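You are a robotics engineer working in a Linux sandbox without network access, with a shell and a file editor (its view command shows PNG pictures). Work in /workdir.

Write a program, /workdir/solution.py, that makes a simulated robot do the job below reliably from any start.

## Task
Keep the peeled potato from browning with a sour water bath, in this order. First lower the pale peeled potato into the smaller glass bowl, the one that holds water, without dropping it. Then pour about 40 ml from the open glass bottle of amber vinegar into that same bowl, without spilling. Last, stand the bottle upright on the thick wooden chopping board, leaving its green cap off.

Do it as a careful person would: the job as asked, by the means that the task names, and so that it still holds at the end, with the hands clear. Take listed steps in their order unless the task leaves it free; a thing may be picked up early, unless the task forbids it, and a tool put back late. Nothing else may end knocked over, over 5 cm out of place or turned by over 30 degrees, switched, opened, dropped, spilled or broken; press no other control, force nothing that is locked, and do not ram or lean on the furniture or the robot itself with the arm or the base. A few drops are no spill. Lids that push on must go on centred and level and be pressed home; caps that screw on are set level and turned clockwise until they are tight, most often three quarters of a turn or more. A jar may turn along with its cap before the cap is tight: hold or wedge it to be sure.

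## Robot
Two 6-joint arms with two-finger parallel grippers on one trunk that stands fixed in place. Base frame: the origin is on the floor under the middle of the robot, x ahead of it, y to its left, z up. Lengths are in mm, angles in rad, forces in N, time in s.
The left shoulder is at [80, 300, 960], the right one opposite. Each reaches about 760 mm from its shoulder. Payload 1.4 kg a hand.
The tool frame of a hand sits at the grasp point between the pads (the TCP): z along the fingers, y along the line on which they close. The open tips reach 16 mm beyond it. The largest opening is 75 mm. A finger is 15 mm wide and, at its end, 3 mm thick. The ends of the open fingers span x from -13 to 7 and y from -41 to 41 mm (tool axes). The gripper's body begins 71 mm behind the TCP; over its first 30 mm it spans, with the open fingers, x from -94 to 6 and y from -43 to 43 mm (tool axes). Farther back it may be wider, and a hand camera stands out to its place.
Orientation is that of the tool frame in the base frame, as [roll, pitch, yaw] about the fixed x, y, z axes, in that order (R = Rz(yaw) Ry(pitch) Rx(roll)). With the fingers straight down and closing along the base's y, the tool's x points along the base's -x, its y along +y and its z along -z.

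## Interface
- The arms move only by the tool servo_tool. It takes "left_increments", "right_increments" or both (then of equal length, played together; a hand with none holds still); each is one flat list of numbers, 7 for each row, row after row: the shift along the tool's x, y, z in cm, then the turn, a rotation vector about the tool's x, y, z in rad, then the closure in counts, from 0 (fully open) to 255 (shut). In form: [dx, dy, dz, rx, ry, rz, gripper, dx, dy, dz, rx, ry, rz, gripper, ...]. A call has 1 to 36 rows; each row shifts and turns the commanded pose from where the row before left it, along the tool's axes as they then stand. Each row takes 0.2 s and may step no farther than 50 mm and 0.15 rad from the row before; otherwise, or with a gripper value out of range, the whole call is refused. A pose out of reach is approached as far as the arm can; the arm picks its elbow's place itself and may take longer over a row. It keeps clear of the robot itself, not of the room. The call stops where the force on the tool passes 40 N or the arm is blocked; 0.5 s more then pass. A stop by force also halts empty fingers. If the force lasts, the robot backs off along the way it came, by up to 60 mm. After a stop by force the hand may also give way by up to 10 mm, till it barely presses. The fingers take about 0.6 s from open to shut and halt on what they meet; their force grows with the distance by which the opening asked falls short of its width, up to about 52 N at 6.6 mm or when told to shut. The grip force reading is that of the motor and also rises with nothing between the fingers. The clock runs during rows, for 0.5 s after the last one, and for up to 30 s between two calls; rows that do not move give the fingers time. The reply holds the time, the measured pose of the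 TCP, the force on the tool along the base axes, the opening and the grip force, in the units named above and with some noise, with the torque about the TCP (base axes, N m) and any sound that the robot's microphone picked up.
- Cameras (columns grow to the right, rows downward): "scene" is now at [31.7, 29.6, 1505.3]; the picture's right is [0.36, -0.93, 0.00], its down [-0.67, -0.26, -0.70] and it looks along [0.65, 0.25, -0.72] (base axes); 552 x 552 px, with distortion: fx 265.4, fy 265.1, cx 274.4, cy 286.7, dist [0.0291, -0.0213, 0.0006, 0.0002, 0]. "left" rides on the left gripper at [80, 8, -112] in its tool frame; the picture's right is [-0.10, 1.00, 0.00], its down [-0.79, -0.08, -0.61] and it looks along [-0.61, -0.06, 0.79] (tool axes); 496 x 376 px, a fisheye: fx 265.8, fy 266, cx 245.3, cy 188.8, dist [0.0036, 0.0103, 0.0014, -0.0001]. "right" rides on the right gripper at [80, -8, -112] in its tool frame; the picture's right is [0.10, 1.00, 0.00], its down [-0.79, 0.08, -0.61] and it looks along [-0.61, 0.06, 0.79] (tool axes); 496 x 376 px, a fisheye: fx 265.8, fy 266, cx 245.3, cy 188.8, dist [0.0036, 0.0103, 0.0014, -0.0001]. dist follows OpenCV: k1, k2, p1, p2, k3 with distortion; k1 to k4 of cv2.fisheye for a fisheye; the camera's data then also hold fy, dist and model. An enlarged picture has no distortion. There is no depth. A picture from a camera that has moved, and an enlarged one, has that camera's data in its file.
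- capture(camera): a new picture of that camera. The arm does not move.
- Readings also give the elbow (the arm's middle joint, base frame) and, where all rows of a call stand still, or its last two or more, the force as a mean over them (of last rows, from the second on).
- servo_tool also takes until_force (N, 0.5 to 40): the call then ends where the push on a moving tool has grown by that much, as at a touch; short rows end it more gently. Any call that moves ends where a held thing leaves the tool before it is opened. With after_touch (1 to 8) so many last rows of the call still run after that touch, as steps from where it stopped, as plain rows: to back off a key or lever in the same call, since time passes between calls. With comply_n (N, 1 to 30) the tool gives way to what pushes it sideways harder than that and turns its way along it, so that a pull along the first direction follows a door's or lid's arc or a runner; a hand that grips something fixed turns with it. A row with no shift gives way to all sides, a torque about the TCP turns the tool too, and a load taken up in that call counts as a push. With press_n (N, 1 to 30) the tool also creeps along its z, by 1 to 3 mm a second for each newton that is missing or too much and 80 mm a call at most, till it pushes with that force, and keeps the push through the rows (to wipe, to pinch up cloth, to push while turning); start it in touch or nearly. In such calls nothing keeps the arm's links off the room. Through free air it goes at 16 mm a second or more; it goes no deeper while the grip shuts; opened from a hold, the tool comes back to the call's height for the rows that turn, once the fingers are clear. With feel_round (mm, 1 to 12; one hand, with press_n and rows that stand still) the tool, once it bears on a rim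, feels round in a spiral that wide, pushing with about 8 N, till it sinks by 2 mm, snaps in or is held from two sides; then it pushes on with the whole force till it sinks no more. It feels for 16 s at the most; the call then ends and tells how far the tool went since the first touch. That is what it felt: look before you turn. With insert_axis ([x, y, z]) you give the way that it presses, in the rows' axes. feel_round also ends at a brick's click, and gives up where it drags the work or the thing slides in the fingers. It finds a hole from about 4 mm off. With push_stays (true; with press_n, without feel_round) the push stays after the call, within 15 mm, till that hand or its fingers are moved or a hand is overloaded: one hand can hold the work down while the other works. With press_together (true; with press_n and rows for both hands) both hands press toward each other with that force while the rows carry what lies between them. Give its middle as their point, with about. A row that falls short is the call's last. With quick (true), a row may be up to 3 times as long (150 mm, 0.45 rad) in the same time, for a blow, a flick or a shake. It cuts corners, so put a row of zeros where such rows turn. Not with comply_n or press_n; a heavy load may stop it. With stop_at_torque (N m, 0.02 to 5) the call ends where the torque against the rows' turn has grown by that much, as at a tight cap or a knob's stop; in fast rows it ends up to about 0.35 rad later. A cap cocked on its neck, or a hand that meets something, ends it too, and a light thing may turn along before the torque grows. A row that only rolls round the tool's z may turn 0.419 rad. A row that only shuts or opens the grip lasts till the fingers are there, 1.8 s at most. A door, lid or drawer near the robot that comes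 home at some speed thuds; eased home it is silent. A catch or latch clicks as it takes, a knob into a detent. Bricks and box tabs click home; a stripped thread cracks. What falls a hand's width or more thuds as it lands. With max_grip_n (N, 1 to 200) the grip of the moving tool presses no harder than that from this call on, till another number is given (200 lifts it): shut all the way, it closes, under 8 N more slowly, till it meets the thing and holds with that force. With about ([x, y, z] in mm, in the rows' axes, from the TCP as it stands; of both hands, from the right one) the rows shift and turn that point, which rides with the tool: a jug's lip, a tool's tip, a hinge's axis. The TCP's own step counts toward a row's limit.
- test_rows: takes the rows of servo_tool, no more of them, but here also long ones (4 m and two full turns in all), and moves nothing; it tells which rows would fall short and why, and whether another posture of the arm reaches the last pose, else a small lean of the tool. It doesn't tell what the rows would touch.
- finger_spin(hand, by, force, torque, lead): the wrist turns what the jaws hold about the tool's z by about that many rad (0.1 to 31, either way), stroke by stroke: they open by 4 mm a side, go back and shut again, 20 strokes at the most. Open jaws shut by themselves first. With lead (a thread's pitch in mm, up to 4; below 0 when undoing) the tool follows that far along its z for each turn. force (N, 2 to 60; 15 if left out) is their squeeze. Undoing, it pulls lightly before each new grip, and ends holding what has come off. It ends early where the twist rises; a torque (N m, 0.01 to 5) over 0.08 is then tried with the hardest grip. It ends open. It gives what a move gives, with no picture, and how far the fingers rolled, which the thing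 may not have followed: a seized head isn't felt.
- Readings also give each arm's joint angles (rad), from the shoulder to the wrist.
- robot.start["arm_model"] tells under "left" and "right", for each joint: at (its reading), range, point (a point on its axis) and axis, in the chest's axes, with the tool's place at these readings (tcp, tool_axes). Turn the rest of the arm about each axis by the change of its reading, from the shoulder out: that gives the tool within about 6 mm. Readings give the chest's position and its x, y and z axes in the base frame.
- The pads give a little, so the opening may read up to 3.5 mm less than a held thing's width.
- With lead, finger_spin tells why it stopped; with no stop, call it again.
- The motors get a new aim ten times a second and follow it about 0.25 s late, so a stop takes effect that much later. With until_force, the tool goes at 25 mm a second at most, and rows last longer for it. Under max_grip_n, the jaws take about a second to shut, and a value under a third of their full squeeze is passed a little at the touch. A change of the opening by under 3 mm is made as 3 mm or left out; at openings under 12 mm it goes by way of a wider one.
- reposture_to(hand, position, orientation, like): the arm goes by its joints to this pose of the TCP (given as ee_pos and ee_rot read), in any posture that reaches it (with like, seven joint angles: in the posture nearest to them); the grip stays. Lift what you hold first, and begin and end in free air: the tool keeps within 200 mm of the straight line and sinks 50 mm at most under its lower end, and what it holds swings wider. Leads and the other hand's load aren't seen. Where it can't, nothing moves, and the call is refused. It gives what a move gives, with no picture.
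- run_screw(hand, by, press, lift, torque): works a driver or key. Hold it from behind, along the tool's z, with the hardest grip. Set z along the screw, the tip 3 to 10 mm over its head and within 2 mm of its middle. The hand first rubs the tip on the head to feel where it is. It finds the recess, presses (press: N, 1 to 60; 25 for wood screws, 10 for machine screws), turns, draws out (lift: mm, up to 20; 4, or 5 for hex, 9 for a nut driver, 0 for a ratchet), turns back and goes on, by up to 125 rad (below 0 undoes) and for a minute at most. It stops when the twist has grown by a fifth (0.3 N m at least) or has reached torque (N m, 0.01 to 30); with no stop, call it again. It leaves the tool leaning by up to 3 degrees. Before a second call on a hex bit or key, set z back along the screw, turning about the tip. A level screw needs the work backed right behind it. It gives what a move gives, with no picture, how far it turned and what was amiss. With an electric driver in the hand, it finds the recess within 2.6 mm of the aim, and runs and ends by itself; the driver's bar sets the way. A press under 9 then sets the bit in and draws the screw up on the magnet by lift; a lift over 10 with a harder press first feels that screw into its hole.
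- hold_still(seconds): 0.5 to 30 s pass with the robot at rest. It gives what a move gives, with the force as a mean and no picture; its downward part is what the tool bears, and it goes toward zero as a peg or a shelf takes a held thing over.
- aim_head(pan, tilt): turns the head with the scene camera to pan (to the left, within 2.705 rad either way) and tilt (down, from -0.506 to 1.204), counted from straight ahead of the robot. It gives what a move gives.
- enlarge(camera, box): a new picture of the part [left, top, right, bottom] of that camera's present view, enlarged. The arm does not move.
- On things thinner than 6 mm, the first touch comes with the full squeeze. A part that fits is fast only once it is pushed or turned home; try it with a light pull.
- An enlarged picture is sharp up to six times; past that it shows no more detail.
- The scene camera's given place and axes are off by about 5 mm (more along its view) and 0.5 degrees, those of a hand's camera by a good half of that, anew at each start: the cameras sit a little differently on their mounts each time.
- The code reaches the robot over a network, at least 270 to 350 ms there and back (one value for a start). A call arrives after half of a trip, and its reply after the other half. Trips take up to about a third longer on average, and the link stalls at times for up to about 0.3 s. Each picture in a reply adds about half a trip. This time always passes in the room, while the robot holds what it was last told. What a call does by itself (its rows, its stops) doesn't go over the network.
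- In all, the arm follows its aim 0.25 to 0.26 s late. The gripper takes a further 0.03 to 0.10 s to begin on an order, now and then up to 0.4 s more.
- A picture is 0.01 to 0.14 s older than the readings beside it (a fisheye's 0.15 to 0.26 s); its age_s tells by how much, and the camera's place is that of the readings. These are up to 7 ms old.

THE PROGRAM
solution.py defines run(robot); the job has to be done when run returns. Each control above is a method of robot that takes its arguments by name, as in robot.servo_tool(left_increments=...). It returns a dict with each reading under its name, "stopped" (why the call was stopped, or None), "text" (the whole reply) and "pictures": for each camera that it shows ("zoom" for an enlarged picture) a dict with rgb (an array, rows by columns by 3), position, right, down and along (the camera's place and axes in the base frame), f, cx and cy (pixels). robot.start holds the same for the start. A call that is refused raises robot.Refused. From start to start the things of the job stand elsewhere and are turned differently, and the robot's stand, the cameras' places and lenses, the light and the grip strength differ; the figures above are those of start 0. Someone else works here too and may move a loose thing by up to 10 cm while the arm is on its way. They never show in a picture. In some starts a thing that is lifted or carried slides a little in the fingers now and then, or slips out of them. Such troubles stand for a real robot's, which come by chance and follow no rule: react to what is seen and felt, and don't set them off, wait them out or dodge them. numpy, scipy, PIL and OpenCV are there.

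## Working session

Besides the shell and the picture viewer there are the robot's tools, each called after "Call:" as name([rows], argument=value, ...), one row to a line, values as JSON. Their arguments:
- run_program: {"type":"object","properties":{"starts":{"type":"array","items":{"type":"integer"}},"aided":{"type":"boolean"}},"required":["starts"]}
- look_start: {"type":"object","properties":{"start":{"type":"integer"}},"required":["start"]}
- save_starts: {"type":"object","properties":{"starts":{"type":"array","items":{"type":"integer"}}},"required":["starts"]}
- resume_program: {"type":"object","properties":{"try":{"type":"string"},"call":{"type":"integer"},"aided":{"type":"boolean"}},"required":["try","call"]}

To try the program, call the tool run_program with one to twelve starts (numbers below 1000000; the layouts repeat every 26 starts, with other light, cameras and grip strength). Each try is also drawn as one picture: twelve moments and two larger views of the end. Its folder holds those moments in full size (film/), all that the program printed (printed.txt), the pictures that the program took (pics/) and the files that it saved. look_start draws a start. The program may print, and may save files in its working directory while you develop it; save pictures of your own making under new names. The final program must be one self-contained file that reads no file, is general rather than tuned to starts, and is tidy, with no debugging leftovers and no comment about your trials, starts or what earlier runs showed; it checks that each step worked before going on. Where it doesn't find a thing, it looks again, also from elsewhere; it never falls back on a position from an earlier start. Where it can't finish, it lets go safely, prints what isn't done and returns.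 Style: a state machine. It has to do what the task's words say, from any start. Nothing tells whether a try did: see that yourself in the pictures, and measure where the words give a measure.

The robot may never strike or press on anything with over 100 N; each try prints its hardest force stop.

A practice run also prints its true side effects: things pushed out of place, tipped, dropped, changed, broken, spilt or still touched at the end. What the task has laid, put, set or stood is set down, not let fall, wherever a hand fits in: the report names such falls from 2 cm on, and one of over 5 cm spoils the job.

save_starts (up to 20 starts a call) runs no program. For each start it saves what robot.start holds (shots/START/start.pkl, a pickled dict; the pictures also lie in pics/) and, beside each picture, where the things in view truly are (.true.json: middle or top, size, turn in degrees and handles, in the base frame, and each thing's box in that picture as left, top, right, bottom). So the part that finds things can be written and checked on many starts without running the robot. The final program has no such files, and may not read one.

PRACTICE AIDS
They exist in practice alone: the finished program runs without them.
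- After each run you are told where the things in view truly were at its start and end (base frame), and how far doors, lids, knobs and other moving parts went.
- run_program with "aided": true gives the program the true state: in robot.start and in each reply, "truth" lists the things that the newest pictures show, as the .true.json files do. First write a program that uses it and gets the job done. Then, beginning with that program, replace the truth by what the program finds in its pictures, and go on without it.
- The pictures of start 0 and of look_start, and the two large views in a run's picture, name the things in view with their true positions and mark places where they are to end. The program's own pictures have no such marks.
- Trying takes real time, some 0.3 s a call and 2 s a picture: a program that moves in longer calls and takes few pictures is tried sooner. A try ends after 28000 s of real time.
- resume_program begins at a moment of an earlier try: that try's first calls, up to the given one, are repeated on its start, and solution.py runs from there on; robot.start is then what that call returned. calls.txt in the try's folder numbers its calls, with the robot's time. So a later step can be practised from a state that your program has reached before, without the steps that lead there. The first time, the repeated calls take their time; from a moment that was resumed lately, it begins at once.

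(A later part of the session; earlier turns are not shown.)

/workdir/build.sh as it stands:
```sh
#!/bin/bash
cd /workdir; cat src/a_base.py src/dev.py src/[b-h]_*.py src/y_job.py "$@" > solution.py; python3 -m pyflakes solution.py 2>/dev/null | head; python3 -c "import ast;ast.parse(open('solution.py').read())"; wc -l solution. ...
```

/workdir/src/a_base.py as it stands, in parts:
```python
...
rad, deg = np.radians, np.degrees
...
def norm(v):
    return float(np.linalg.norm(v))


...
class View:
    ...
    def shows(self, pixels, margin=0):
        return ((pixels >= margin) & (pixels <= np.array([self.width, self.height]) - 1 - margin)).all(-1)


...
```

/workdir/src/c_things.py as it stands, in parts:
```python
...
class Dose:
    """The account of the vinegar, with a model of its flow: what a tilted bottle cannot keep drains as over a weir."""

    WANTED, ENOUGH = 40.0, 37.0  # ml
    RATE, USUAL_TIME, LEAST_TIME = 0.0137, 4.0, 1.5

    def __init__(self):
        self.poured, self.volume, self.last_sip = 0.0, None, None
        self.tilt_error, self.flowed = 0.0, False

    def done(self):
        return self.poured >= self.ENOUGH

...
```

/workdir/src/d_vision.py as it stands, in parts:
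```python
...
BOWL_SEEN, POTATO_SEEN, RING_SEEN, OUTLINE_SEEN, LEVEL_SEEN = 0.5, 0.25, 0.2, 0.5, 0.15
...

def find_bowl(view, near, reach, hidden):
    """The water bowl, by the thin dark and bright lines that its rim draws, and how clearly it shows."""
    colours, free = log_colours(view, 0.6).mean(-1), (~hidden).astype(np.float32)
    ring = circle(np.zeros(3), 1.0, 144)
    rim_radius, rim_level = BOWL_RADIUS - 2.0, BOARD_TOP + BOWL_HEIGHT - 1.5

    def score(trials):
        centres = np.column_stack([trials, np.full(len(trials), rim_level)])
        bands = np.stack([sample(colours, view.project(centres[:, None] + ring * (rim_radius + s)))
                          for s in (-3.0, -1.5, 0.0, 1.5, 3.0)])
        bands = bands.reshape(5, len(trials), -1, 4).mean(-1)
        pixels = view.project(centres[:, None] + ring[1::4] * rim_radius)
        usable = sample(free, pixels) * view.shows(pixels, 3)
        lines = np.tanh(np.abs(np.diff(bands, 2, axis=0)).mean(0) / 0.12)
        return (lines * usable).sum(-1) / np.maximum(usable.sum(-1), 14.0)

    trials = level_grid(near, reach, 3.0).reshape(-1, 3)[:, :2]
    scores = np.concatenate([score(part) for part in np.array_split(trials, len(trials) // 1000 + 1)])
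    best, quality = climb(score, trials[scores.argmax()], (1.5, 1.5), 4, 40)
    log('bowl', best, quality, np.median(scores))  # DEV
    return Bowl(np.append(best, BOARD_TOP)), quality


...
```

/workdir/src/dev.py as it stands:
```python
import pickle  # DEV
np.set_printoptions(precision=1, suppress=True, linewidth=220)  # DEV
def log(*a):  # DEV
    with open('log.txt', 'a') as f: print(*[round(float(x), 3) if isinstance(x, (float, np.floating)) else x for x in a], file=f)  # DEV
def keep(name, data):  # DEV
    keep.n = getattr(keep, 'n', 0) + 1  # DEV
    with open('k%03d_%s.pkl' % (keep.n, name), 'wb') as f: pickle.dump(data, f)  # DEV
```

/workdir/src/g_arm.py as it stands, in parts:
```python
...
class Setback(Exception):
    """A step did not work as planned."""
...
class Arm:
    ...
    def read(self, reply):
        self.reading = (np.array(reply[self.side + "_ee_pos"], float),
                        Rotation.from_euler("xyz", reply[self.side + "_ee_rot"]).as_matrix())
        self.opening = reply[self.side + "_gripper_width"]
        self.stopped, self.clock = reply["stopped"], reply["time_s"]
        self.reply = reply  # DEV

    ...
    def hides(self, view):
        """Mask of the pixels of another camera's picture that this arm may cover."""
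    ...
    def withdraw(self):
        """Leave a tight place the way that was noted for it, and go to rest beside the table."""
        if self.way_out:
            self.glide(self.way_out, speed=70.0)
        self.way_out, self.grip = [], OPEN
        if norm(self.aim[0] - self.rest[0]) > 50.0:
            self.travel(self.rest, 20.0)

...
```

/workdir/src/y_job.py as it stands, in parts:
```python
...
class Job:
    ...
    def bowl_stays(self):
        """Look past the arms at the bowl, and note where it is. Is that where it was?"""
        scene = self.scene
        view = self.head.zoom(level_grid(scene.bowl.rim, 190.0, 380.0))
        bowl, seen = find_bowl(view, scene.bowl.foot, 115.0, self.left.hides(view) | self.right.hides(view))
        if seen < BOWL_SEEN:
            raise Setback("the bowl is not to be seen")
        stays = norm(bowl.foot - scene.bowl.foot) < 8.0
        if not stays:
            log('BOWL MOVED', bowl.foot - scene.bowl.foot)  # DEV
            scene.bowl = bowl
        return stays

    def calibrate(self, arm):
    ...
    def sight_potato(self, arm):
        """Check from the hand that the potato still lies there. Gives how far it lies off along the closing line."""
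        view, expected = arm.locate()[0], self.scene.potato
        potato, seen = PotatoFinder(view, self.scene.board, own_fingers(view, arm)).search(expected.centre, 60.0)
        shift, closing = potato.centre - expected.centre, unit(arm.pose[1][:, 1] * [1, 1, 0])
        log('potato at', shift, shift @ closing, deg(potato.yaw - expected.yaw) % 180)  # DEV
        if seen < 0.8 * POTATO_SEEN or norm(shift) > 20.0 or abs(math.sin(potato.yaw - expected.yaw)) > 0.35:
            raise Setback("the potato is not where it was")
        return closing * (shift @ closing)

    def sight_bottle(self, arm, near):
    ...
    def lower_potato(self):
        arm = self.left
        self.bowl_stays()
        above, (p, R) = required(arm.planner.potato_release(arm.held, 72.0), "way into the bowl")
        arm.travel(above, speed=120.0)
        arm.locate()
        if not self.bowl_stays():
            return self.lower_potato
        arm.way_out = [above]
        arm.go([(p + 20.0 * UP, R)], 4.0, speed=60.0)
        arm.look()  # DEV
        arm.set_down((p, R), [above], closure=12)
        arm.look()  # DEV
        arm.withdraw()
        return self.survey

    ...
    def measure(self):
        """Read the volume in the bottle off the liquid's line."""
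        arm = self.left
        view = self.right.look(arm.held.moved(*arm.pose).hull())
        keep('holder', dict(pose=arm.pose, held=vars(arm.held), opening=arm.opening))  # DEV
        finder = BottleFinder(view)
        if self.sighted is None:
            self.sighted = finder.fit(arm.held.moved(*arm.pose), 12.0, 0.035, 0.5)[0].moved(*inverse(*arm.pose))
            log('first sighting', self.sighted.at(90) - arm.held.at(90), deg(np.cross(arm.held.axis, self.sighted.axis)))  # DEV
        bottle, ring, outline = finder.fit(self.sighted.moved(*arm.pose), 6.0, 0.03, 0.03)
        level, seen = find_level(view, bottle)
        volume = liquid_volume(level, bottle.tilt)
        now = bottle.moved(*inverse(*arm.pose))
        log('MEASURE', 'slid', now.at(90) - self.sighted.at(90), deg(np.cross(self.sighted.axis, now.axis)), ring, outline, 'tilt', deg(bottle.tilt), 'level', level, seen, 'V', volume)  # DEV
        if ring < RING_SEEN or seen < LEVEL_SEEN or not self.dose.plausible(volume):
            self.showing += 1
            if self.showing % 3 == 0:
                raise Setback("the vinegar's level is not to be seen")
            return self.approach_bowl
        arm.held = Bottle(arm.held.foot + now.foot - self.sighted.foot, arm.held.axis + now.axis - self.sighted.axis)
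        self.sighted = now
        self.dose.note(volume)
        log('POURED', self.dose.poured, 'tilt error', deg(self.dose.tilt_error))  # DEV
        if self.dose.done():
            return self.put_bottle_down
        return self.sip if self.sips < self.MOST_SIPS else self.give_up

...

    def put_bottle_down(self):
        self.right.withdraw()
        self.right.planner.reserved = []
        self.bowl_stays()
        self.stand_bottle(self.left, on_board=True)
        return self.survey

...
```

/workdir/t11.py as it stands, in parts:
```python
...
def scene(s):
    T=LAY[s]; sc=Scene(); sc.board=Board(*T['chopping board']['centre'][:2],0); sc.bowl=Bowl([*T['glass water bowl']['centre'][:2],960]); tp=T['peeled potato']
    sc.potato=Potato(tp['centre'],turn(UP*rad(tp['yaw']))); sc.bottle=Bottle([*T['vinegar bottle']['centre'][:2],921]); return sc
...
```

```bash
cd /workdir && python3 - <<'E'
import re
def sub(f,a,b):
    s=open(f).read(); assert s.count(a)==1,(f,a,s.count(a)); open(f,'w').write(s.replace(a,b))
sub('src/d_vision.py','def find_bowl(view, near, reach, hidden):\n    """The water bowl, by the thin dark and bright lines that its rim draws, and how clearly it shows."""',
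 'def find_bowl(view, near, reach, hidden, share=0.6):\n    """The water bowl, by the dark and bright lines that its rim draws, and how clearly at least that share of it shows."""')
sub('src/d_vision.py','np.maximum(usable.sum(-1), 14.0)','np.maximum(usable.sum(-1), share * usable.shape[-1])')
sub('src/y_job.py','''        bowl, seen = find_bowl(view, scene.bowl.foot, 115.0, self.left.hides(view) | self.right.hides(view))
        if seen < BOWL_SEEN:
            raise Setback("the bowl is not to be seen")
        stays = norm(bowl.foot - scene.bowl.foot) < 8.0
        if not stays:
            log('BOWL MOVED', bowl.foot - scene.bowl.foot)  # DEV
            scene.bowl = bowl
        return stays
''','''        hidden = self.left.hides(view) | self.right.hides(view)
        if find_bowl(view, scene.bowl.foot, 3.0, hidden, share=0.3)[1] > BOWL_SEEN:
            return True
        bowl, seen = find_bowl(view, scene.bowl.foot, 115.0, hidden)
        if seen < BOWL_SEEN:
            raise Setback("the bowl is not to be seen")
        log('BOWL MOVED', bowl.foot - scene.bowl.foot)  # DEV
        scene.bowl = bowl
        return False
''')
sub('src/y_job.py','''        log('potato at', shift, shift @ closing, deg(potato.yaw - expected.yaw) % 180)  # DEV
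        if seen < 0.8 * POTATO_SEEN or norm(shift) > 20.0 or abs(math.sin(potato.yaw - expected.yaw)) > 0.35:
            raise Setback("the potato is not where it was")
''','''        log('potato at', shift, shift @ closing, deg(potato.yaw - expected.yaw) % 180)  # DEV
        askew = abs(math.sin(potato.yaw - expected.yaw))
        if seen < 0.5 * POTATO_SEEN or norm(shift) > 35.0 or abs(shift @ closing) > 12.0 or askew > 0.35:
            raise Setback("the potato is not where it was")
''')
sub('src/y_job.py','''        arm = self.left
        self.bowl_stays()
        above,''','''        arm = self.left
        above,''')
sub('src/y_job.py','''        if self.dose.done():
            return self.put_bottle_down
        return self.sip if''','''        if self.dose.done():
            return self.leave_bowl
        return self.sip if''')
sub('src/y_job.py','''    def put_bottle_down(self):
        self.right.withdraw()
        self.right.planner.reserved = []
        self.bowl_stays()
        self.stand_bottle''','''    def leave_bowl(self):
        self.right.withdraw()
        self.right.planner.reserved = []
        self.bowl_stays()
        return self.put_bottle_down

    def put_bottle_down(self):
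        self.stand_bottle''')
sub('src/c_things.py','WANTED, ENOUGH = 40.0, 37.0','WANTED, ENOUGH = 39.5, 36.0')
E
./build.sh
```

```text
1660 solution.py
```

Call:
run_program(starts=[0,1,3,7,10,19])

```text
start 0: the program ran to its end; ended at 231 s after 106 calls; force stops 0; side effects: none; picture: runs/013_start0/film.png
truly, at the start (base frame, mm): peeled potato middle [513.0, 108.0, 983.0], turned 173.0 degrees; glass water bowl middle [540.0, 268.0, 1003.0], turned 90.0 degrees; vinegar bottle middle [475.0, -62.0, 1038.0], turned 127.0 degrees; chopping board middle [540.0, 278.0, 940.0], turned 90.0 degrees; saucepan lid middle [442.0, -602.0, 1035.0], turned -70.0 degrees; saucepan middle [470.0, -680.0, 969.0], turned -70.0 degrees; potato middle [552.0, 605.0, 1008.0], turned -175.0 degrees; potato middle [525.0, 657.0, 997.0], turned 33.0 degrees
truly, at the end (base frame, mm): glass water bowl middle [540.0, 268.0, 1003.0], turned 90.0 degrees; vinegar bottle middle [380.0, 408.0, 1076.0], turned 168.0 degrees; chopping board middle [540.0, 278.0, 940.0], turned 90.0 degrees; saucepan lid middle [442.0, -602.0, 1035.0], turned -70.0 degrees; saucepan middle [470.0, -680.0, 969.0], turned -70.0 degrees; potato middle [552.0, 605.0, 1008.0], turned -175.0 degrees; potato middle [525.0, 657.0, 997.0], turned 33.0 degrees; potato middle [527.0, 720.0, 976.0], turned 84.0 degrees; potato middle [625.0, 616.0, 992.0], turned 46.0 degrees; large glass bowl middle [592.0, 684.0, 979.0], turned 90.0 degrees; woven placemat middle [559.0, 714.0, 921.0], its own corners [[799.0, 519.0, 921.0], [799.0, 909.0, 921.0], [319.0, 909.0, 921.0], [319.0, 519.0, 921.0]], 100% lying open; potato middle [603.0, 706.0, 1003.0], turned -178.0 degrees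; potato middle [572.0, 773.0, 1022.0], turned -175.0 degrees; potato middle [598.0, 756.0, 976.0], turned -172.0 degrees; potato middle [639.0, 689.0, 954.0], turned 95.0 degrees
Done (39 ml poured).

start 1: the program ran to its end; ended at 317 s after 148 calls; force stops 0; side effects: none; picture: runs/013_start1/film.png
truly, at the start (base frame, mm): peeled potato middle [513.0, -15.0, 983.0], turned 179.0 degrees; glass water bowl middle [590.0, 168.0, 1003.0], turned 90.0 degrees; vinegar bottle middle [624.0, -146.0, 1038.0], turned -178.0 degrees; chopping board middle [590.0, 178.0, 940.0], turned 90.0 degrees; woven placemat middle [610.0, -253.0, 921.0], its own corners [[849.0, -447.0, 921.0], [849.0, -57.0, 921.0], [369.0, -60.0, 921.0], [375.0, -447.0, 921.0]], 100% lying open; lid middle [649.0, -230.0, 929.0], turned 90.0 degrees; potato middle [575.0, 557.0, 997.0], turned 33.0 degrees; potato middle [602.0, 505.0, 1008.0], turned -175.0 degrees; potato middle [577.0, 620.0, 976.0], turned 84.0 degrees; woven placemat middle [609.0, 614.0, 921.0], its own corners [[849.0, 419.0, 921.0], [849.0, 809.0, 921.0], [369.0, 809.0, 921.0], [369.0, 419.0, 921.0]], 100% lying open; large glass bowl middle [642.0, 584.0, 979.0], turned 90.0 degrees; potato middle [622.0, 673.0, 1022.0], turned -175.0 degrees; potato middle [653.0, 606.0, 1003.0], turned -178.0 degrees; potato middle [675.0, 516.0, 992.0], turned 46.0 degrees
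truly, at the end (base frame, mm): glass water bowl middle [590.0, 168.0, 1003.0], turned 90.0 degrees; vinegar bottle middle [445.0, 311.0, 1076.0], turned -121.0 degrees; chopping board middle [591.0, 178.0, 940.0], turned 90.0 degrees; potato middle [575.0, 557.0, 997.0], turned 33.0 degrees; saucepan lid middle [492.0, -702.0, 1035.0], turned -70.0 degrees; potato middle [602.0, 505.0, 1008.0], turned -175.0 degrees; potato middle [577.0, 620.0, 976.0], turned 84.0 degrees; saucepan middle [520.0, -780.0, 969.0], turned -70.0 degrees; woven placemat middle [609.0, 614.0, 921.0], its own corners [[849.0, 419.0, 921.0], [849.0, 809.0, 921.0], [369.0, 809.0, 921.0], [369.0, 419.0, 921.0]], 100% lying open; large glass bowl middle [642.0, 584.0, 979.0], turned 90.0 degrees; potato middle [622.0, 673.0, 1022.0], turned -175.0 degrees; potato middle [653.0, 606.0, 1003.0], turned -178.0 degrees; potato middle [675.0, 516.0, 992.0], turned 46.0 degrees; potato middle [648.0, 656.0, 976.0], turned -172.0 degrees; woven placemat middle [610.0, -253.0, 921.0], its own corners [[849.0, -447.0, 921.0], [849.0, -57.0, 921.0], [369.0, -60.0, 921.0], [374.0, -449.0, 921.0]], 100% lying open; potato middle [689.0, 589.0, 954.0], turned 95.0 degrees
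Setback: the potato is not where it was
Done (40 ml poured).

start 3: the program ran to its end; ended at 266 s after 142 calls; force stops 2, the hardest at 40 N; side effects: water bowl was pushed out of place; vinegar/cap was pushed out of place; left placemat was pushed out of place; vinegar is still touched; picture: runs/013_start3/film.png
truly, at the start (base frame, mm): peeled potato middle [523.0, 99.0, 983.0], turned -89.0 degrees; glass water bowl middle [540.0, 268.0, 1003.0], turned 90.0 degrees; vinegar bottle middle [676.0, -74.0, 1038.0], turned 145.0 degrees; chopping board middle [540.0, 278.0, 940.0], turned 90.0 degrees; saucepan lid middle [442.0, -602.0, 1035.0], turned -70.0 degrees; saucepan middle [470.0, -680.0, 969.0], turned -70.0 degrees; potato middle [552.0, 605.0, 1008.0], turned -175.0 degrees; potato middle [525.0, 657.0, 997.0], turned 33.0 degrees; potato middle [625.0, 616.0, 992.0], turned 46.0 degrees
truly, at the end (base frame, mm): glass water bowl middle [525.0, 416.0, 1003.0], turned -179.0 degrees; vinegar bottle middle [356.0, -118.0, 1039.0], turned 112.0 degrees; chopping board middle [540.0, 278.0, 940.0], turned 90.0 degrees; lid middle [454.0, -187.0, 931.0], turned -140.0 degrees; woven placemat middle [479.0, -182.0, 914.0], its own corners [[717.0, -370.0, 921.0], [709.0, 12.0, 921.0], [289.0, 11.0, 850.0], [298.0, -378.0, 848.0]], 89% lying open; saucepan lid middle [442.0, -602.0, 1035.0], turned -70.0 degrees; saucepan middle [470.0, -680.0, 969.0], turned -70.0 degrees
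Setback: the left arm fell short
Setback: the left arm was stopped
Setback: the left arm was stopped
Setback: the left arm fell short
Setback: the left arm was stopped
Setback: the left arm was stopped
Setback: the left arm was stopped
Setback: the left arm was stopped
Setback: the left arm was stopped
Setback: the left arm was stopped
The hands could not be cleared: the left arm was stopped
Not done: pouring the vinegar; standing the bottle on the board (0 ml poured).

start 7: the program ran to its end; ended at 332 s after 156 calls; force stops 0; side effects: vinegar is still touched; picture: runs/013_start7/film.png
truly, at the start (base frame, mm): peeled potato middle [434.0, 141.0, 983.0], turned -84.0 degrees; glass water bowl middle [590.0, 218.0, 1003.0], turned 90.0 degrees; vinegar bottle middle [652.0, -89.0, 1038.0], turned -59.0 degrees; chopping board middle [590.0, 228.0, 940.0], turned 90.0 degrees; woven placemat middle [609.0, -202.0, 921.0], its own corners [[849.0, -398.0, 921.0], [849.0, -8.0, 921.0], [369.0, -9.0, 921.0], [370.0, -395.0, 921.0]], 100% lying open; lid middle [649.0, -180.0, 929.0], turned 90.0 degrees; potato middle [575.0, 607.0, 997.0], turned 33.0 degrees; potato middle [602.0, 555.0, 1008.0], turned -175.0 degrees; potato middle [577.0, 670.0, 976.0], turned 84.0 degrees; saucepan lid middle [492.0, -652.0, 1035.0], turned -70.0 degrees; saucepan middle [520.0, -730.0, 969.0], turned -70.0 degrees; woven placemat middle [609.0, 664.0, 921.0], its own corners [[849.0, 469.0, 921.0], [849.0, 859.0, 921.0], [369.0, 859.0, 921.0], [369.0, 469.0, 921.0]], 100% lying open; large glass bowl middle [642.0, 634.0, 979.0], turned 90.0 degrees
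truly, at the end (base frame, mm): glass water bowl middle [590.0, 218.0, 1003.0], turned 90.0 degrees; vinegar bottle middle [412.0, -112.0, 1039.0], turned -52.0 degrees; chopping board middle [591.0, 228.0, 940.0], turned 90.0 degrees; woven placemat middle [609.0, -202.0, 921.0], its own corners [[848.0, -398.0, 921.0], [849.0, -8.0, 921.0], [369.0, -6.0, 921.0], [369.0, -396.0, 921.0]], 100% lying open; lid middle [649.0, -180.0, 929.0], turned 90.0 degrees; saucepan lid middle [492.0, -652.0, 1035.0], turned -70.0 degrees; saucepan middle [520.0, -730.0, 969.0], turned -70.0 degrees
Setback: the left arm fell short
Setback: the left arm was stopped
Setback: the left arm was stopped
Setback: the left arm was stopped
Setback: the left arm was stopped
Setback: the left arm was stopped
Setback: the left arm was stopped
Setback: the left arm was stopped
Setback: the left arm was stopped
Setback: the left arm was stopped
The hands could not be cleared: the left arm was stopped
Not done: pouring the vinegar; standing the bottle on the board (0 ml poured).

start 10: the program ran to its end; ended at 285 s after 135 calls; force stops 0; side effects: none; picture: runs/013_start10/film.png
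truly, at the start (base frame, mm): peeled potato middle [536.0, 49.0, 983.0], turned 88.0 degrees; glass water bowl middle [590.0, 218.0, 1003.0], turned 90.0 degrees; vinegar bottle middle [710.0, -104.0, 1038.0], turned 86.0 degrees; chopping board middle [590.0, 228.0, 940.0], turned 90.0 degrees; woven placemat middle [610.0, -202.0, 921.0], its own corners [[849.0, -398.0, 921.0], [849.0, -8.0, 921.0], [369.0, -9.0, 921.0], [372.0, -391.0, 921.0]], 100% lying open; lid middle [649.0, -180.0, 929.0], turned 90.0 degrees; potato middle [575.0, 607.0, 997.0], turned 33.0 degrees; potato middle [602.0, 555.0, 1008.0], turned -175.0 degrees; potato middle [577.0, 670.0, 976.0], turned 84.0 degrees; saucepan lid middle [492.0, -652.0, 1035.0], turned -70.0 degrees; saucepan middle [520.0, -730.0, 969.0], turned -70.0 degrees; woven placemat middle [609.0, 664.0, 921.0], its own corners [[849.0, 469.0, 921.0], [849.0, 859.0, 921.0], [369.0, 859.0, 921.0], [369.0, 469.0, 921.0]], 100% lying open; large glass bowl middle [642.0, 634.0, 979.0], turned 90.0 degrees
truly, at the end (base frame, mm): glass water bowl middle [590.0, 218.0, 1003.0], turned 90.0 degrees; vinegar bottle middle [460.0, 359.0, 1076.0], turned 157.0 degrees; chopping board middle [591.0, 228.0, 940.0], turned 90.0 degrees; saucepan lid middle [492.0, -652.0, 1035.0], turned -70.0 degrees; saucepan middle [520.0, -730.0, 969.0], turned -70.0 degrees; potato middle [575.0, 607.0, 997.0], turned 33.0 degrees; potato middle [602.0, 555.0, 1008.0], turned -175.0 degrees; potato middle [577.0, 670.0, 976.0], turned 84.0 degrees; woven placemat middle [609.0, 664.0, 921.0], its own corners [[849.0, 469.0, 921.0], [849.0, 859.0, 921.0], [369.0, 859.0, 921.0], [369.0, 469.0, 921.0]], 100% lying open; large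 glass bowl middle [642.0, 634.0, 979.0], turned 90.0 degrees; potato middle [675.0, 566.0, 992.0], turned 46.0 degrees; potato middle [653.0, 656.0, 1003.0], turned -178.0 degrees; potato middle [622.0, 723.0, 1022.0], turned -175.0 degrees; potato middle [648.0, 706.0, 976.0], turned -172.0 degrees
Setback: the right arm was stopped
Done (38 ml poured).

start 19: the program ran to its end; ended at 197 s after 102 calls; force stops 0; side effects: vinegar is still touched; picture: runs/013_start19/film.png
truly, at the start (base frame, mm): peeled potato middle [618.0, 74.0, 983.0], turned -172.0 degrees; glass water bowl middle [590.0, 218.0, 1003.0], turned 90.0 degrees; vinegar bottle middle [610.0, -109.0, 1038.0], turned 17.0 degrees; chopping board middle [590.0, 228.0, 940.0], turned 90.0 degrees; woven placemat middle [609.0, -202.0, 921.0], its own corners [[849.0, -398.0, 921.0], [849.0, -8.0, 921.0], [369.0, -8.0, 921.0], [372.0, -394.0, 921.0]], 100% lying open; lid middle [649.0, -180.0, 929.0], turned 90.0 degrees; potato middle [575.0, 607.0, 997.0], turned 33.0 degrees; potato middle [602.0, 555.0, 1008.0], turned -175.0 degrees; potato middle [577.0, 670.0, 976.0], turned 84.0 degrees; saucepan lid middle [492.0, -652.0, 1035.0], turned -70.0 degrees; saucepan middle [520.0, -730.0, 969.0], turned -70.0 degrees; woven placemat middle [609.0, 664.0, 921.0], its own corners [[849.0, 469.0, 921.0], [849.0, 859.0, 921.0], [369.0, 859.0, 921.0], [369.0, 469.0, 921.0]], 100% lying open; large glass bowl middle [642.0, 634.0, 979.0], turned 90.0 degrees
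truly, at the end (base frame, mm): glass water bowl middle [590.0, 218.0, 1003.0], turned 90.0 degrees; vinegar bottle middle [415.0, -109.0, 1039.0], turned -8.0 degrees; chopping board middle [590.0, 228.0, 940.0], turned 90.0 degrees; woven placemat middle [608.0, -202.0, 921.0], its own corners [[848.0, -397.0, 921.0], [847.0, -7.0, 921.0], [369.0, -7.0, 921.0], [369.0, -395.0, 921.0]], 100% lying open; lid middle [649.0, -180.0, 929.0], turned 90.0 degrees; saucepan lid middle [492.0, -652.0, 1035.0], turned -70.0 degrees; saucepan middle [520.0, -730.0, 969.0], turned -70.0 degrees
Setback: the left arm was stopped
Setback: the left arm was stopped
Setback: the left arm was stopped
Setback: the left arm was stopped
Setback: the left arm was stopped
Setback: the left arm was stopped
Setback: the left arm was stopped
Setback: the left arm was stopped
Setback: the left arm was stopped
Setback: the left arm was stopped
The hands could not be cleared: the left arm was stopped
Not done: pouring the vinegar; standing the bottle on the board (0 ml poured).
```

```bash
cd /workdir/runs; for s in 19 7; do echo == $s; awk '/STATE relay/{f=1} f' 013_start$s/log.txt | grep -v -E '^(find board|board|mount|bowl|potato)' | cut -c1-200 | grep -v -E '^(left_|right_|chest|head|time_s)' | head -64; done
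```

```text
== 19
== 7
STATE relay_bottle
plan [0.0, 1.17, 90.02] 0.0
plan [377.15, 5.94, 1159.22, 0.82, 0.7, -0.51] -4.683
route 0.094 0.1
  move r 22 [ 377.5    7.4 1156.7] err [ 0.3  1.5 -2.5] [-0.5  0.1 -0. ] w 74.9 t 154.6
locate 99 92 0.203 [-10.4  -2.8   2.5] [-0.1  0.6 -2.3]
route 0.0 0.0
  move r 11 [ 526.4 -139.3 1043.7] err [-0.2 -0.7 -0.4] [-0.1  0.4 -0. ] w 74.9 t 158.5
sight [-4.1 -0.2  1.6] [-1.  -0.3] 0.501 0.706
  move r 8 [ 596.6 -114.2 1006.5] err [-1.3 -1.7 -2.6] [-0.1  0.7 -0.1] w 74.9 t 161.9
  move r 2 [ 598.8 -113.  1009.4] err [ 0.8 -0.5  0.4] [ 0.1 -0.2 -0.2] w 74.9 t 163.1
sight [-1.2  2.4 -1.3] [ 0.  -0.1] 0.0 0.609
  move r 8 [ 654.1  -90.6 1010.3] err [ 0.7 -0.3  1.2] [ 0.1 -0.2  0.1] w 74.9 t 166.5
  move r 7 [ 654.1  -90.5 1010.6] err [ 0.7 -0.2  1.5] [ 0.1 -0.2  0.1] w 63.3 t 169.4
grip 63.3 59.3
  move r 8 [ 655.3  -90.6 1014.1] err [ 2.  -0.3  5. ] [ 0.4 -0.9 -0.4] w 63.3 t 171.9
  move r 10 [ 623.  -100.3 1063.4] err [ 2.7  1.5 -5.7] [ 0.   0.1 -0.3] w 63.3 t 174.7
plan [-170.0, -349.48, -0.0] 0.0
route 0.0 0.0
  move r 12 [ 424.8 -121.6 1058.7] err [-0.5  2.  -1.9] [0.1 0.8 0.3] w 63.3 t 178.8
  move r 6 [ 424.5 -121.7 1034.7] err [-0.8  1.8 -0.9] [0.1 0.4 0.4] w 63.3 t 180.8
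  move r 8 [ 426.1 -120.2 1011.4] err [0.8 3.3 3.8] [ 0.5 -0.5  0.3] w 63.3 t 183.3
  move r 12 [ 425.1 -120.7 1008.2] err [-0.2  2.8  0.6] [0.  0.  0.5] w 63.3 t 186.5
borne at -2.426
  move r 4 [ 425.5 -120.7 1009.1] err [0.2 2.8 0.9] [ 0.1 -0.1  0.5] w 63.3 t 188.2
  move r 5 [ 425.2 -120.4 1009.2] err [-0.1  3.1  1. ] [ 0.2 -0.1  0.6] w 74.9 t 190.6
  move r 11 [ 330.4 -168.5 1056.6] err [-0.4  0.8  1. ] [ 0.4 -0.4  0.2] w 74.9 t 194.2
route 0.106 0.107
  move r 16 [ 265.4 -480.2 1059.3] err [ 0.4 -0.2 -0.7] [-0.3  0.2  0.3] w 74.9 t 198.4
STATE survey
bottle [ 422.8 -125.8  920.5] 0.304 0.855 0.634
STATE pick_bottle
plan [0.0, 1.17, 90.02] 0.0
plan [434.46, 232.85, 1089.22, -0.08, 0.41, -0.12] -5.709
route 0.113 0.13
  move l 13 [ 433.5  233.1 1087. ] err [-0.9  0.3 -2.3] [ 0.   0.8 -0.1] w 74.5 t 206.8
locate 150 146 0.12 [-1.  -0.9  0.5] [-0.4 -0.2 -0.1]
route 0.0 0.0
  move l 13 [ 336.6  -22.4 1045.7] err [2.2 0.  1.6] [ 0.6  0.2 -0. ] w 74.5 t 211.1
sight [0.1 3.1 9.2] [0.3 0.2] 0.348 0.699
  move l 8 [ 386.5  -79.6 1003.7] err [-0.7 -1.2 -5.3] [ 1.3  0.8 -0.3] w 74.5 t 214.4
  move l 2 [ 389.3  -80.2 1007.2] err [ 2.1 -1.8 -1.9] [ 0.5  0.1 -0.1] w 74.5 t 215.7
  move l 2 [ 389.5  -80.2 1006.6] err [ 2.4 -1.9 -2.4] [ 0.2 -0.2  0. ] w 74.5 t 216.9
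  move l 2 [ 388.2  -80.4 1007.6] err [ 1.1 -2.1 -1.5] [ 0.2 -0.2 -0.2] w 74.5 t 218.2
sight [ 1.5  0.1 -0.9] [-0.3 -0.2] 0.0 0.63
  move l 9 [ 425.9 -121.3 1013.6] err [-1.7  2.5  4.6] [-0.4 -0.5 -0.1] w 74.5 t 221.7
  move l 2 [ 426.9 -122.2 1009.5] err [-0.8  1.7  0.4] [ 0.  0. -0.] w 74.5 t 222.9
  move l 7 [ 427.4 -121.7 1009.7] err [-0.3  2.2  0.6] [0. 0. 0.] w 64.8 t 225.8
grip 64.8 59.4
  move l 8 [ 428.3 -122.2 1012.6] err [0.7 1.7 3.5] [-0.2 -0.3  0.1] w 64.8 t 228.3
  move l 10 [ 407.2  -97.6 1069.8] err [ 2.3 -0.3  0.7] [-0.2 -0.1 -0.1] w 64.8 t 231.1
  move l 8 [ 357.5  -39.2 1154.9] err [ 1.4  1.1 -4.2] [ 0.1  0.2 -0.1] w 64.8 t 234.1
STATE approach_bowl
plan [-0.01, 0.07, 16.28, 72.29] 1.279
route 0.021 0.042
  move l 23 [ 582.   368.6 1148.5] err [-1.9  1.5 -3.5] [-0.1  0.6  0.6] w 64.8 t 239.9
plan [-63.08, 127.15, 75.19, -0.05, -0.0] 0.204
route 0.011 0.035
  move l 9 [ 502.3  348.  1086.2] err [-2.1  1.5 -0.7] [-0.2  0.1  0.5] w 64.8 t 243.3
plan [-17.47, -346.13, -13.6, 1.27, 1.43, -0.88] 0.073
route 0.204 0.184
  move r 30 [ 473.8  130.3 1128.8] err [-0.7  0.3  0.2] [ 0.1 -0.1  0. ] w 74.9 t 251.3
STATE measure
first sighting [-7.3  2.7 -5.6] [-0.4 -0.7  1. ]
```

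View /workdir/runs/013_start19/film.png

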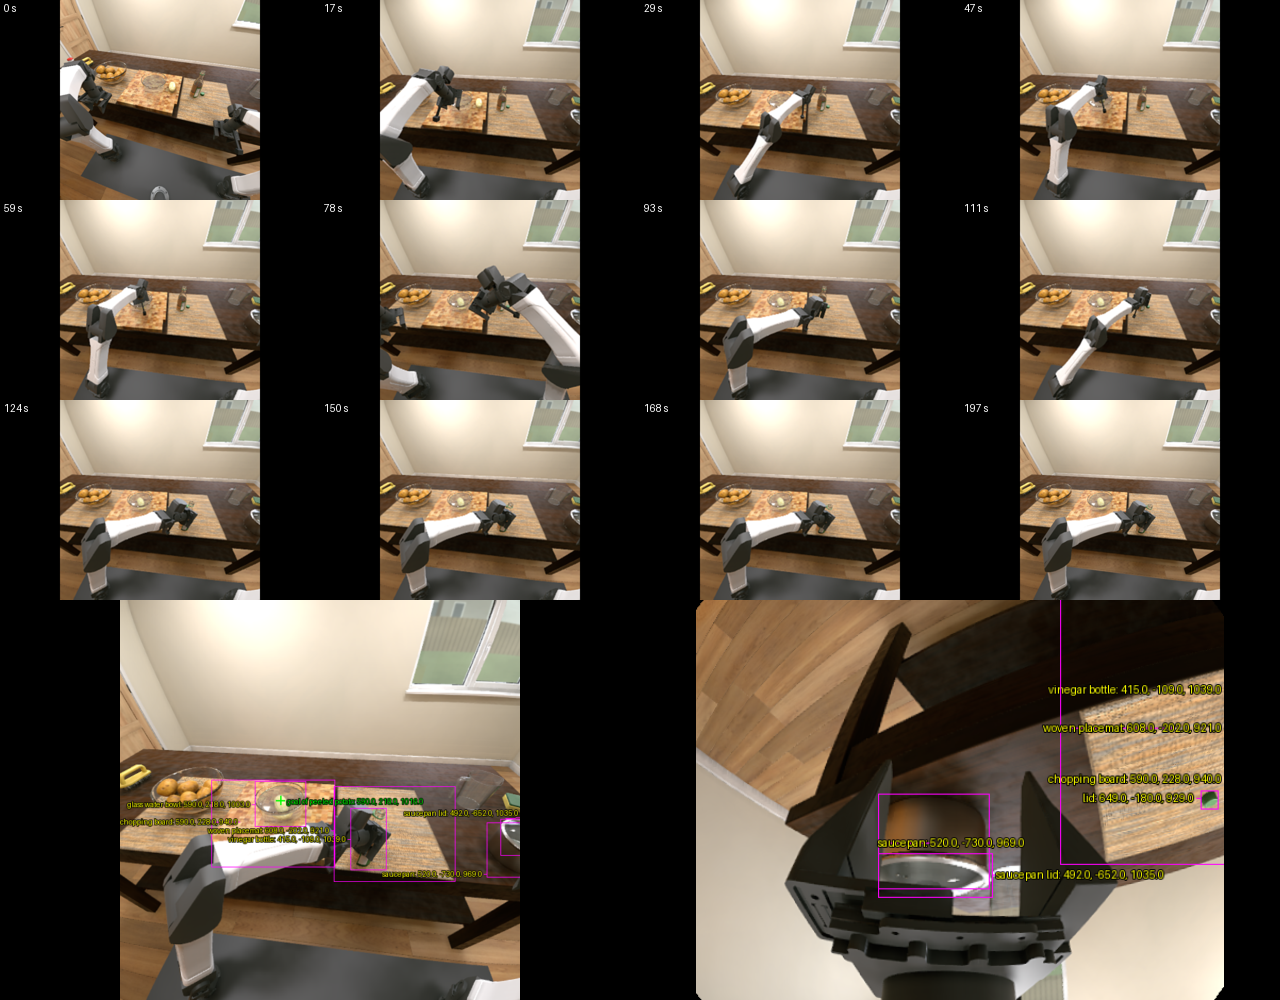

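```bash
cd /workdir/runs; for s in 19 7 3 10; do echo == $s; grep -v -E '^(find board|board|mount|bowl|potato|left_|right_|chest|head|time_s|$)' 013_start$s/log.txt | cut -c1-260 | grep -m2 -B7 -A7 SETBACK; done
```

```text
== 19
  move l 2 [ 558.9  -92.9 1010.5] err [0.6 0.2 1.4] [ 0.1 -0.  -0.1] w 75.0 t 104.8
sight [1.2 3.8 0.5] [-0.  0.] 0.0 0.601
  move l 8 [ 614.6 -112.3 1009. ] err [-0.5 -0.7 -0.1] [-0.3 -0.2  0. ] w 75.0 t 108.0
  move l 7 [ 615.5 -111.9 1009.2] err [ 0.4 -0.3  0.1] [-0.3 -0.2  0.1] w 63.6 t 111.0
grip 63.6 53.9
  move l 8 [ 616.8 -112.4 1014.6] err [ 1.6 -0.8  5.5] [-0.6 -1.1  0.1] w 63.6 t 113.5
left joints allow a turn about the tool's z of: [2.094, -1.92]
SETBACK the left arm was stopped
STATE recover
plan [-170.0, -342.41, -0.0] 0.0
route 0.024 0.039
  move l 10 [ 420.8 -125.7 1036.5] err [ -1.5  -2.4 -22.7] [2.4 2.7 0. ] w 63.6 t 123.6
  move l 2 [ 421.4 -124.7 1047.8] err [ -0.9  -1.3 -11.5] [ 1.1  1.3 -0.3] w 63.6 t 124.9
left joints allow a turn about the tool's z of: [2.094, -2.094]
SETBACK the left arm was stopped
STATE recover
plan [-170.0, -342.41, -0.0] 0.0
route 0.024 0.037
  move l 6 [ 419.8 -119.  1035.7] err [ -2.5   4.3 -23.5] [3.  2.3 0.1] w 63.3 t 132.6
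  move l 2 [ 422.  -121.4 1042. ] err [ -0.3   2.  -17.3] [2.  1.6 0.2] w 63.3 t 133.9
left joints allow a turn about the tool's z of: [2.094, -2.094]
SETBACK the left arm was stopped
== 7
route 0.055 0.062
  move l 30 [ 588.7  217.2 1110.6] err [-0.2 -2.  -0.9] [-0.3  0.1 -0. ] w 50.8 t 44.2
  move l 10 [ 583.7  218.1 1008.1] err [ -5.2  -1.1 -17.4] [ 0.7  2.7 -0.3] w 50.8 t 48.3
  move l 2 [ 581.8  218.4 1007. ] err [ -7.1  -0.8 -18.5] [ 0.8  3.2 -0.3] w 50.8 t 49.5
  move l 2 [ 582.   220.  1006.1] err [ -6.9   0.8 -19.4] [ 0.6  3.4 -0.2] w 50.8 t 50.7
  move l 2 [ 582.   220.4 1003.3] err [ -6.9   1.2 -22.3] [ 0.8  3.6 -0.1] w 50.8 t 52.0
  move l 2 [ 581.6  220.9 1002. ] err [ -7.3   1.7 -23.5] [ 0.8  3.9 -0.1] w 50.8 t 53.2
SETBACK the left arm fell short
STATE recover
  move l 9 [ 594.4  220.1 1160.6] err [ 5.5  0.9 49. ] [-1.2 -6.8  0.3] w 50.4 t 59.1
route 0.21 0.136
  move l 30 [ 460.7  133.2 1059. ] err [29.  -2.6 50.5] [-1.1 -7.1  0.7] w 50.4 t 66.1
  move l 2 [ 445.8  135.  1023.5] err [14.  -0.8 14.9] [-0.7 -2.1  0.6] w 50.4 t 67.3
  move l 2 [ 437.7  135.1 1010.7] err [ 6.  -0.7  2.1] [-0.3 -0.1  0.5] w 50.4 t 68.6
  move l 2 [ 435.   135.2 1011.1] err [ 3.3 -0.6  2.5] [-0.3 -0.1  0.3] w 50.4 t 69.8
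--
level 135.2 0.333 0.243
MEASURE slid [-0.1 -0.  -0. ] [ 0. -0.  0.] 0.838 0.629 tilt 37.465 level 135.657 0.333 V 359.133
POURED 0.0 tilt error 0.0
STATE sip
route 0.001 0.0
left joints allow a turn about the tool's z of: [1.047, -2.967]
 stopped in row 13 (left hand): the arm was blocked; the commanded pose is now the measured one
SETBACK the left arm was stopped
STATE recover
route 0.212 0.189
  move r 29 [ 263.  -482.6 1062.5] err [-2.  -2.6  2.5] [-0.1  0.  -0.2] w 74.9 t 267.6
plan [-170.0, -342.41, -0.0] 0.0
route 0.232 0.123
left joints allow a turn about the tool's z of: [1.92, -2.094]
SETBACK the left arm was stopped
== 3
route 0.046 0.09
  move l 18 [ 514.3  129.3 1047.5] err [1.8 2.1 2.1] [ 0.1 -0.9  0.4] w 74.9 t 20.3
  move l 5 [ 532.   109.5 1010.6] err [19.4 -4.4 -2.3] [-1.3 -4.2  0.3] w 74.9 t 22.9
  move l 2 [ 540.9  106.6 1025.8] err [28.3 -7.4 12.9] [-2.1 -7.7  0.2] w 74.9 t 24.2
  move l 2 [ 536.6  107.1 1015.9] err [24.  -6.8  3. ] [-1.6 -5.6  0.2] w 74.9 t 25.4
  move l 2 [ 537.5  106.7 1018.7] err [24.9 -7.2  5.9] [-1.7 -6.1  0.2] w 74.9 t 26.7
  move l 2 [ 544.9  104.8 1024.1] err [32.3 -9.1 11.3] [-2.2 -8.3 -0.1] w 74.9 t 27.9
SETBACK the left arm fell short
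STATE recover
  move l 6 [ 519.1  118.2 1031.4] err [  6.6  -9.  -14. ] [ 1.5  1.9 -0.2] w 74.9 t 32.8
route 0.131 0.12
  move l 23 [ 517.5  137.9 1052. ] err [ 252.5 -342.1   -8. ] [  -3.6  -26.2 -116.9] w 74.9 t 34.4
  move l 11 [ 609.7  253.8 1044.1] err [ 344.7 -226.2  -15.9] [ -6.8 -34.3 -52.1] w 74.2 t 37.5
left joints allow a turn about the tool's z of: [1.92, -2.094]
SETBACK the left arm was stopped
STATE recover
route 0.275 0.155
  move l 18 [ 258.1  475.4 1067.9] err [-6.9 -4.6  7.9] [0.  4.1 0.5] w 74.9 t 47.9
STATE survey
bottle [663.2 -75.9 917.9] 0.785 0.876 0.693
STATE pick_potato
plan [357.5, 266.29, 1104.26, 0.01, 0.4, -0.05] -5.962
== 10
  move r 8 [ 674.4 -120.7 1008.2] err [-0.3 -1.5 -0.7] [ 0.1  0.1 -0.1] w 74.9 t 82.4
sight [0.  0.6 1.1] [ 0.1 -0.3] 0.0 0.553
  move r 9 [ 733.2 -103.5 1011.6] err [ 0.9 -1.5  2.7] [ 0.2 -0.4 -0.1] w 74.9 t 86.0
  move r 2 [ 733.1 -102.6 1011.6] err [ 0.8 -0.6  2.7] [ 0.2 -0.4  0. ] w 74.9 t 87.4
  move r 7 [ 735.  -101.6 1011.2] err [2.6 0.4 2.2] [ 0.2 -0.7 -0.3] w 61.9 t 90.4
grip 61.9 58.7
right joints allow a turn about the tool's z of: [2.094, -1.92]
SETBACK the right arm was stopped
STATE recover
plan [-170.0, -345.35, 0.0] 0.0
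route 0.058 0.068
  move r 20 [ 434.1 -110.7 1052.5] err [ 2.3  0.6 -8.7] [-3.   9.8 -0.7] w 61.9 t 102.1
  move r 2 [ 427.3 -113.8 1057.8] err [-4.5 -2.6 -3.4] [-1.   4.9 -0.6] w 61.9 t 103.3
  move r 2 [ 427.7 -113.4 1059. ] err [-4.1 -2.1 -2.1] [-0.2  2.4 -0.4] w 61.9 t 104.7
  move r 6 [ 422.  -115.3 1029.9] err [-9.9 -4.  -6.2] [-0.7  2.7 -0.1] w 61.9 t 106.7
```

```bash
cd /workdir/runs; for s in 19 7 3 10; do echo == $s; grep -E 'stopped|blocked|short|reach' 013_start$s/log.txt | grep -v SETBACK | cut -c1-260 | head -5;  done; grep -m1 -B22 SETBACK 013_start19/log.txt | cut -c1-250; sed -n 50,75p 013_start19/calls.txt | cut -c1-200
```

```text
== 19
chest position: [0.1, 0.1, 95 stopped in row 11 (left hand): the arm was blocked; the commanded pose is now the measured one
chest position: [0.1, 0 stopped in row 2 (left hand): the arm was blocked; the commanded pose is now the measured one
chest position: [0.1, 0. stopped in row 2 (left hand): the arm was blocked; the commanded pose is now the measured one
chest position: [0.1, 0.1, 9 stopped in row 2 (left hand): the arm was blocked; the commanded pose is now the measured one
chest position: [-0 stopped in row 2 (left hand): the arm was blocked; the commanded pose is now the measured one
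== 7
 stopped in row 13 (left hand): the arm was blocked; the commanded pose is now the measured one
chest position: [-0.1, -0.1,  stopped in row 32 (left hand): the arm was blocked; the commanded pose is now the measured one
chest position: [-0.0,  stopped in row 6 (left hand): the arm was blocked; the commanded pose is now the measured one
chest position: [-0.1, stopped in row 2 (left hand): the arm was blocked; the commanded pose is now the measured one
chest position: [-0.0, -0 stopped in row 2 (left hand): the arm was blocked; the commanded pose is now the measured one
== 3
chest position: [0.0, 0.0 stopped in row 6 (left hand): the arm was blocked (hand on something outside); the commanded pose is now the measured one
chest position: [0.1, -0.1, 95 stopped in row 2 (left hand): the force on the tool passed its limit at 40 N (the readings are from after the stop); the commanded pose is now the measured one
chest position: [-0.1, -0.1, 9 stopped in row 8 (left hand): the arm was blocked; the commanded pose is now the measured one
chest position: [0.0, -0.1,  stopped in row 19 (left hand): the arm was blocked; the commanded pose is now the measured one
chest position: [0.0, -0.1, 959 stopped in row 6 (left hand): the arm was blocked; the commanded pose is now the measured one
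== 10
chest position: [0.1, -0.1, stopped in row 8 (right hand): the arm was blocked; the commanded pose is now the measured one
SIP want 9.0 tilt 81.206 reached 81.286 81.248 for 3.6 lip [-2.5 17.2 96.1]
SIP want 25.82 tilt 83.334 reached 83.353 83.353 for 4.0 lip [-2.2 16.1 91.6]
SIP want 14.0 tilt 83.742 reached 83.943 83.943 for 3.3 lip [-1.8 15.1 92.8]
  move l 7 [ 615.5 -111.9 1009.2] err [ 0.4 -0.3  0.1] [-0.3 -0.2  0.1] w 63.6 t 111.0
grip 63.6 53.9
  move l 8 [ 616.8 -112.4 1014.6] err [ 1.6 -0.8  5.5] [-0.6 -1.1  0.1] w 63.6 t 113.5
time_s: 117.0
left_ee_pos: [575.1, -91.3, 1019.8]
left_ee_rot: [3.128, 1.038, 2.693]
left_contact_force: [0.0, 0.0, -3.6]
left_moment: [0.03, -0.05, -0.01]
left_gripper_width: 63.6
left_finger_force: 53.9
left_joint angles: [0.7, 0.853, 0.0, 0.77, 0.497, 1.799, 0.129]
left_elbow: [228.0, 159.0, 1133.1]
right_ee_pos: [269.7, -479.2, 1060.4]
right_ee_rot: [3.128, 0.305, 2.512]
right_contact_force: [-0.4, 0.4, 0.4]
right_moment: [-0.01, -0.02, 0.01]
right_gripper_width: 75.0
right_finger_force: 0.2
right_joint angles: [-0.717, -0.052, 0.0, 1.545, 1.346, 1.531, -0.084]
right_elbow: [64.8, -304.2, 1223.9]
left joints allow a turn about the tool's z of: [2.094, -1.92]
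chest position: [0.1, 0.1, 95 stopped in row 11 (left hand): the arm was blocked; the commanded pose is now the measured one
SETBACK the left arm was stopped
50 101.0 s servo_tool
51 102.2 s servo_tool
52 103.5 s servo_tool
53 104.8 s servo_tool
54 105.1 s capture
55 108.0 s servo_tool
56 108.3 s capture
57 111.0 s servo_tool
58 113.5 s servo_tool
59 117.0 s servo_tool
60 118.9 s hold_still
61 120.2 s hold_still
62 123.6 s servo_tool
63 124.9 s servo_tool
64 126.6 s servo_tool
65 128.5 s hold_still
66 129.9 s hold_still
67 132.6 s servo_tool
68 133.9 s servo_tool
69 135.7 s servo_tool
70 137.5 s hold_still
71 138.8 s hold_still
72 141.2 s servo_tool
73 142.5 s servo_tool
74 144.2 s servo_tool
75 146.1 s hold_still
```

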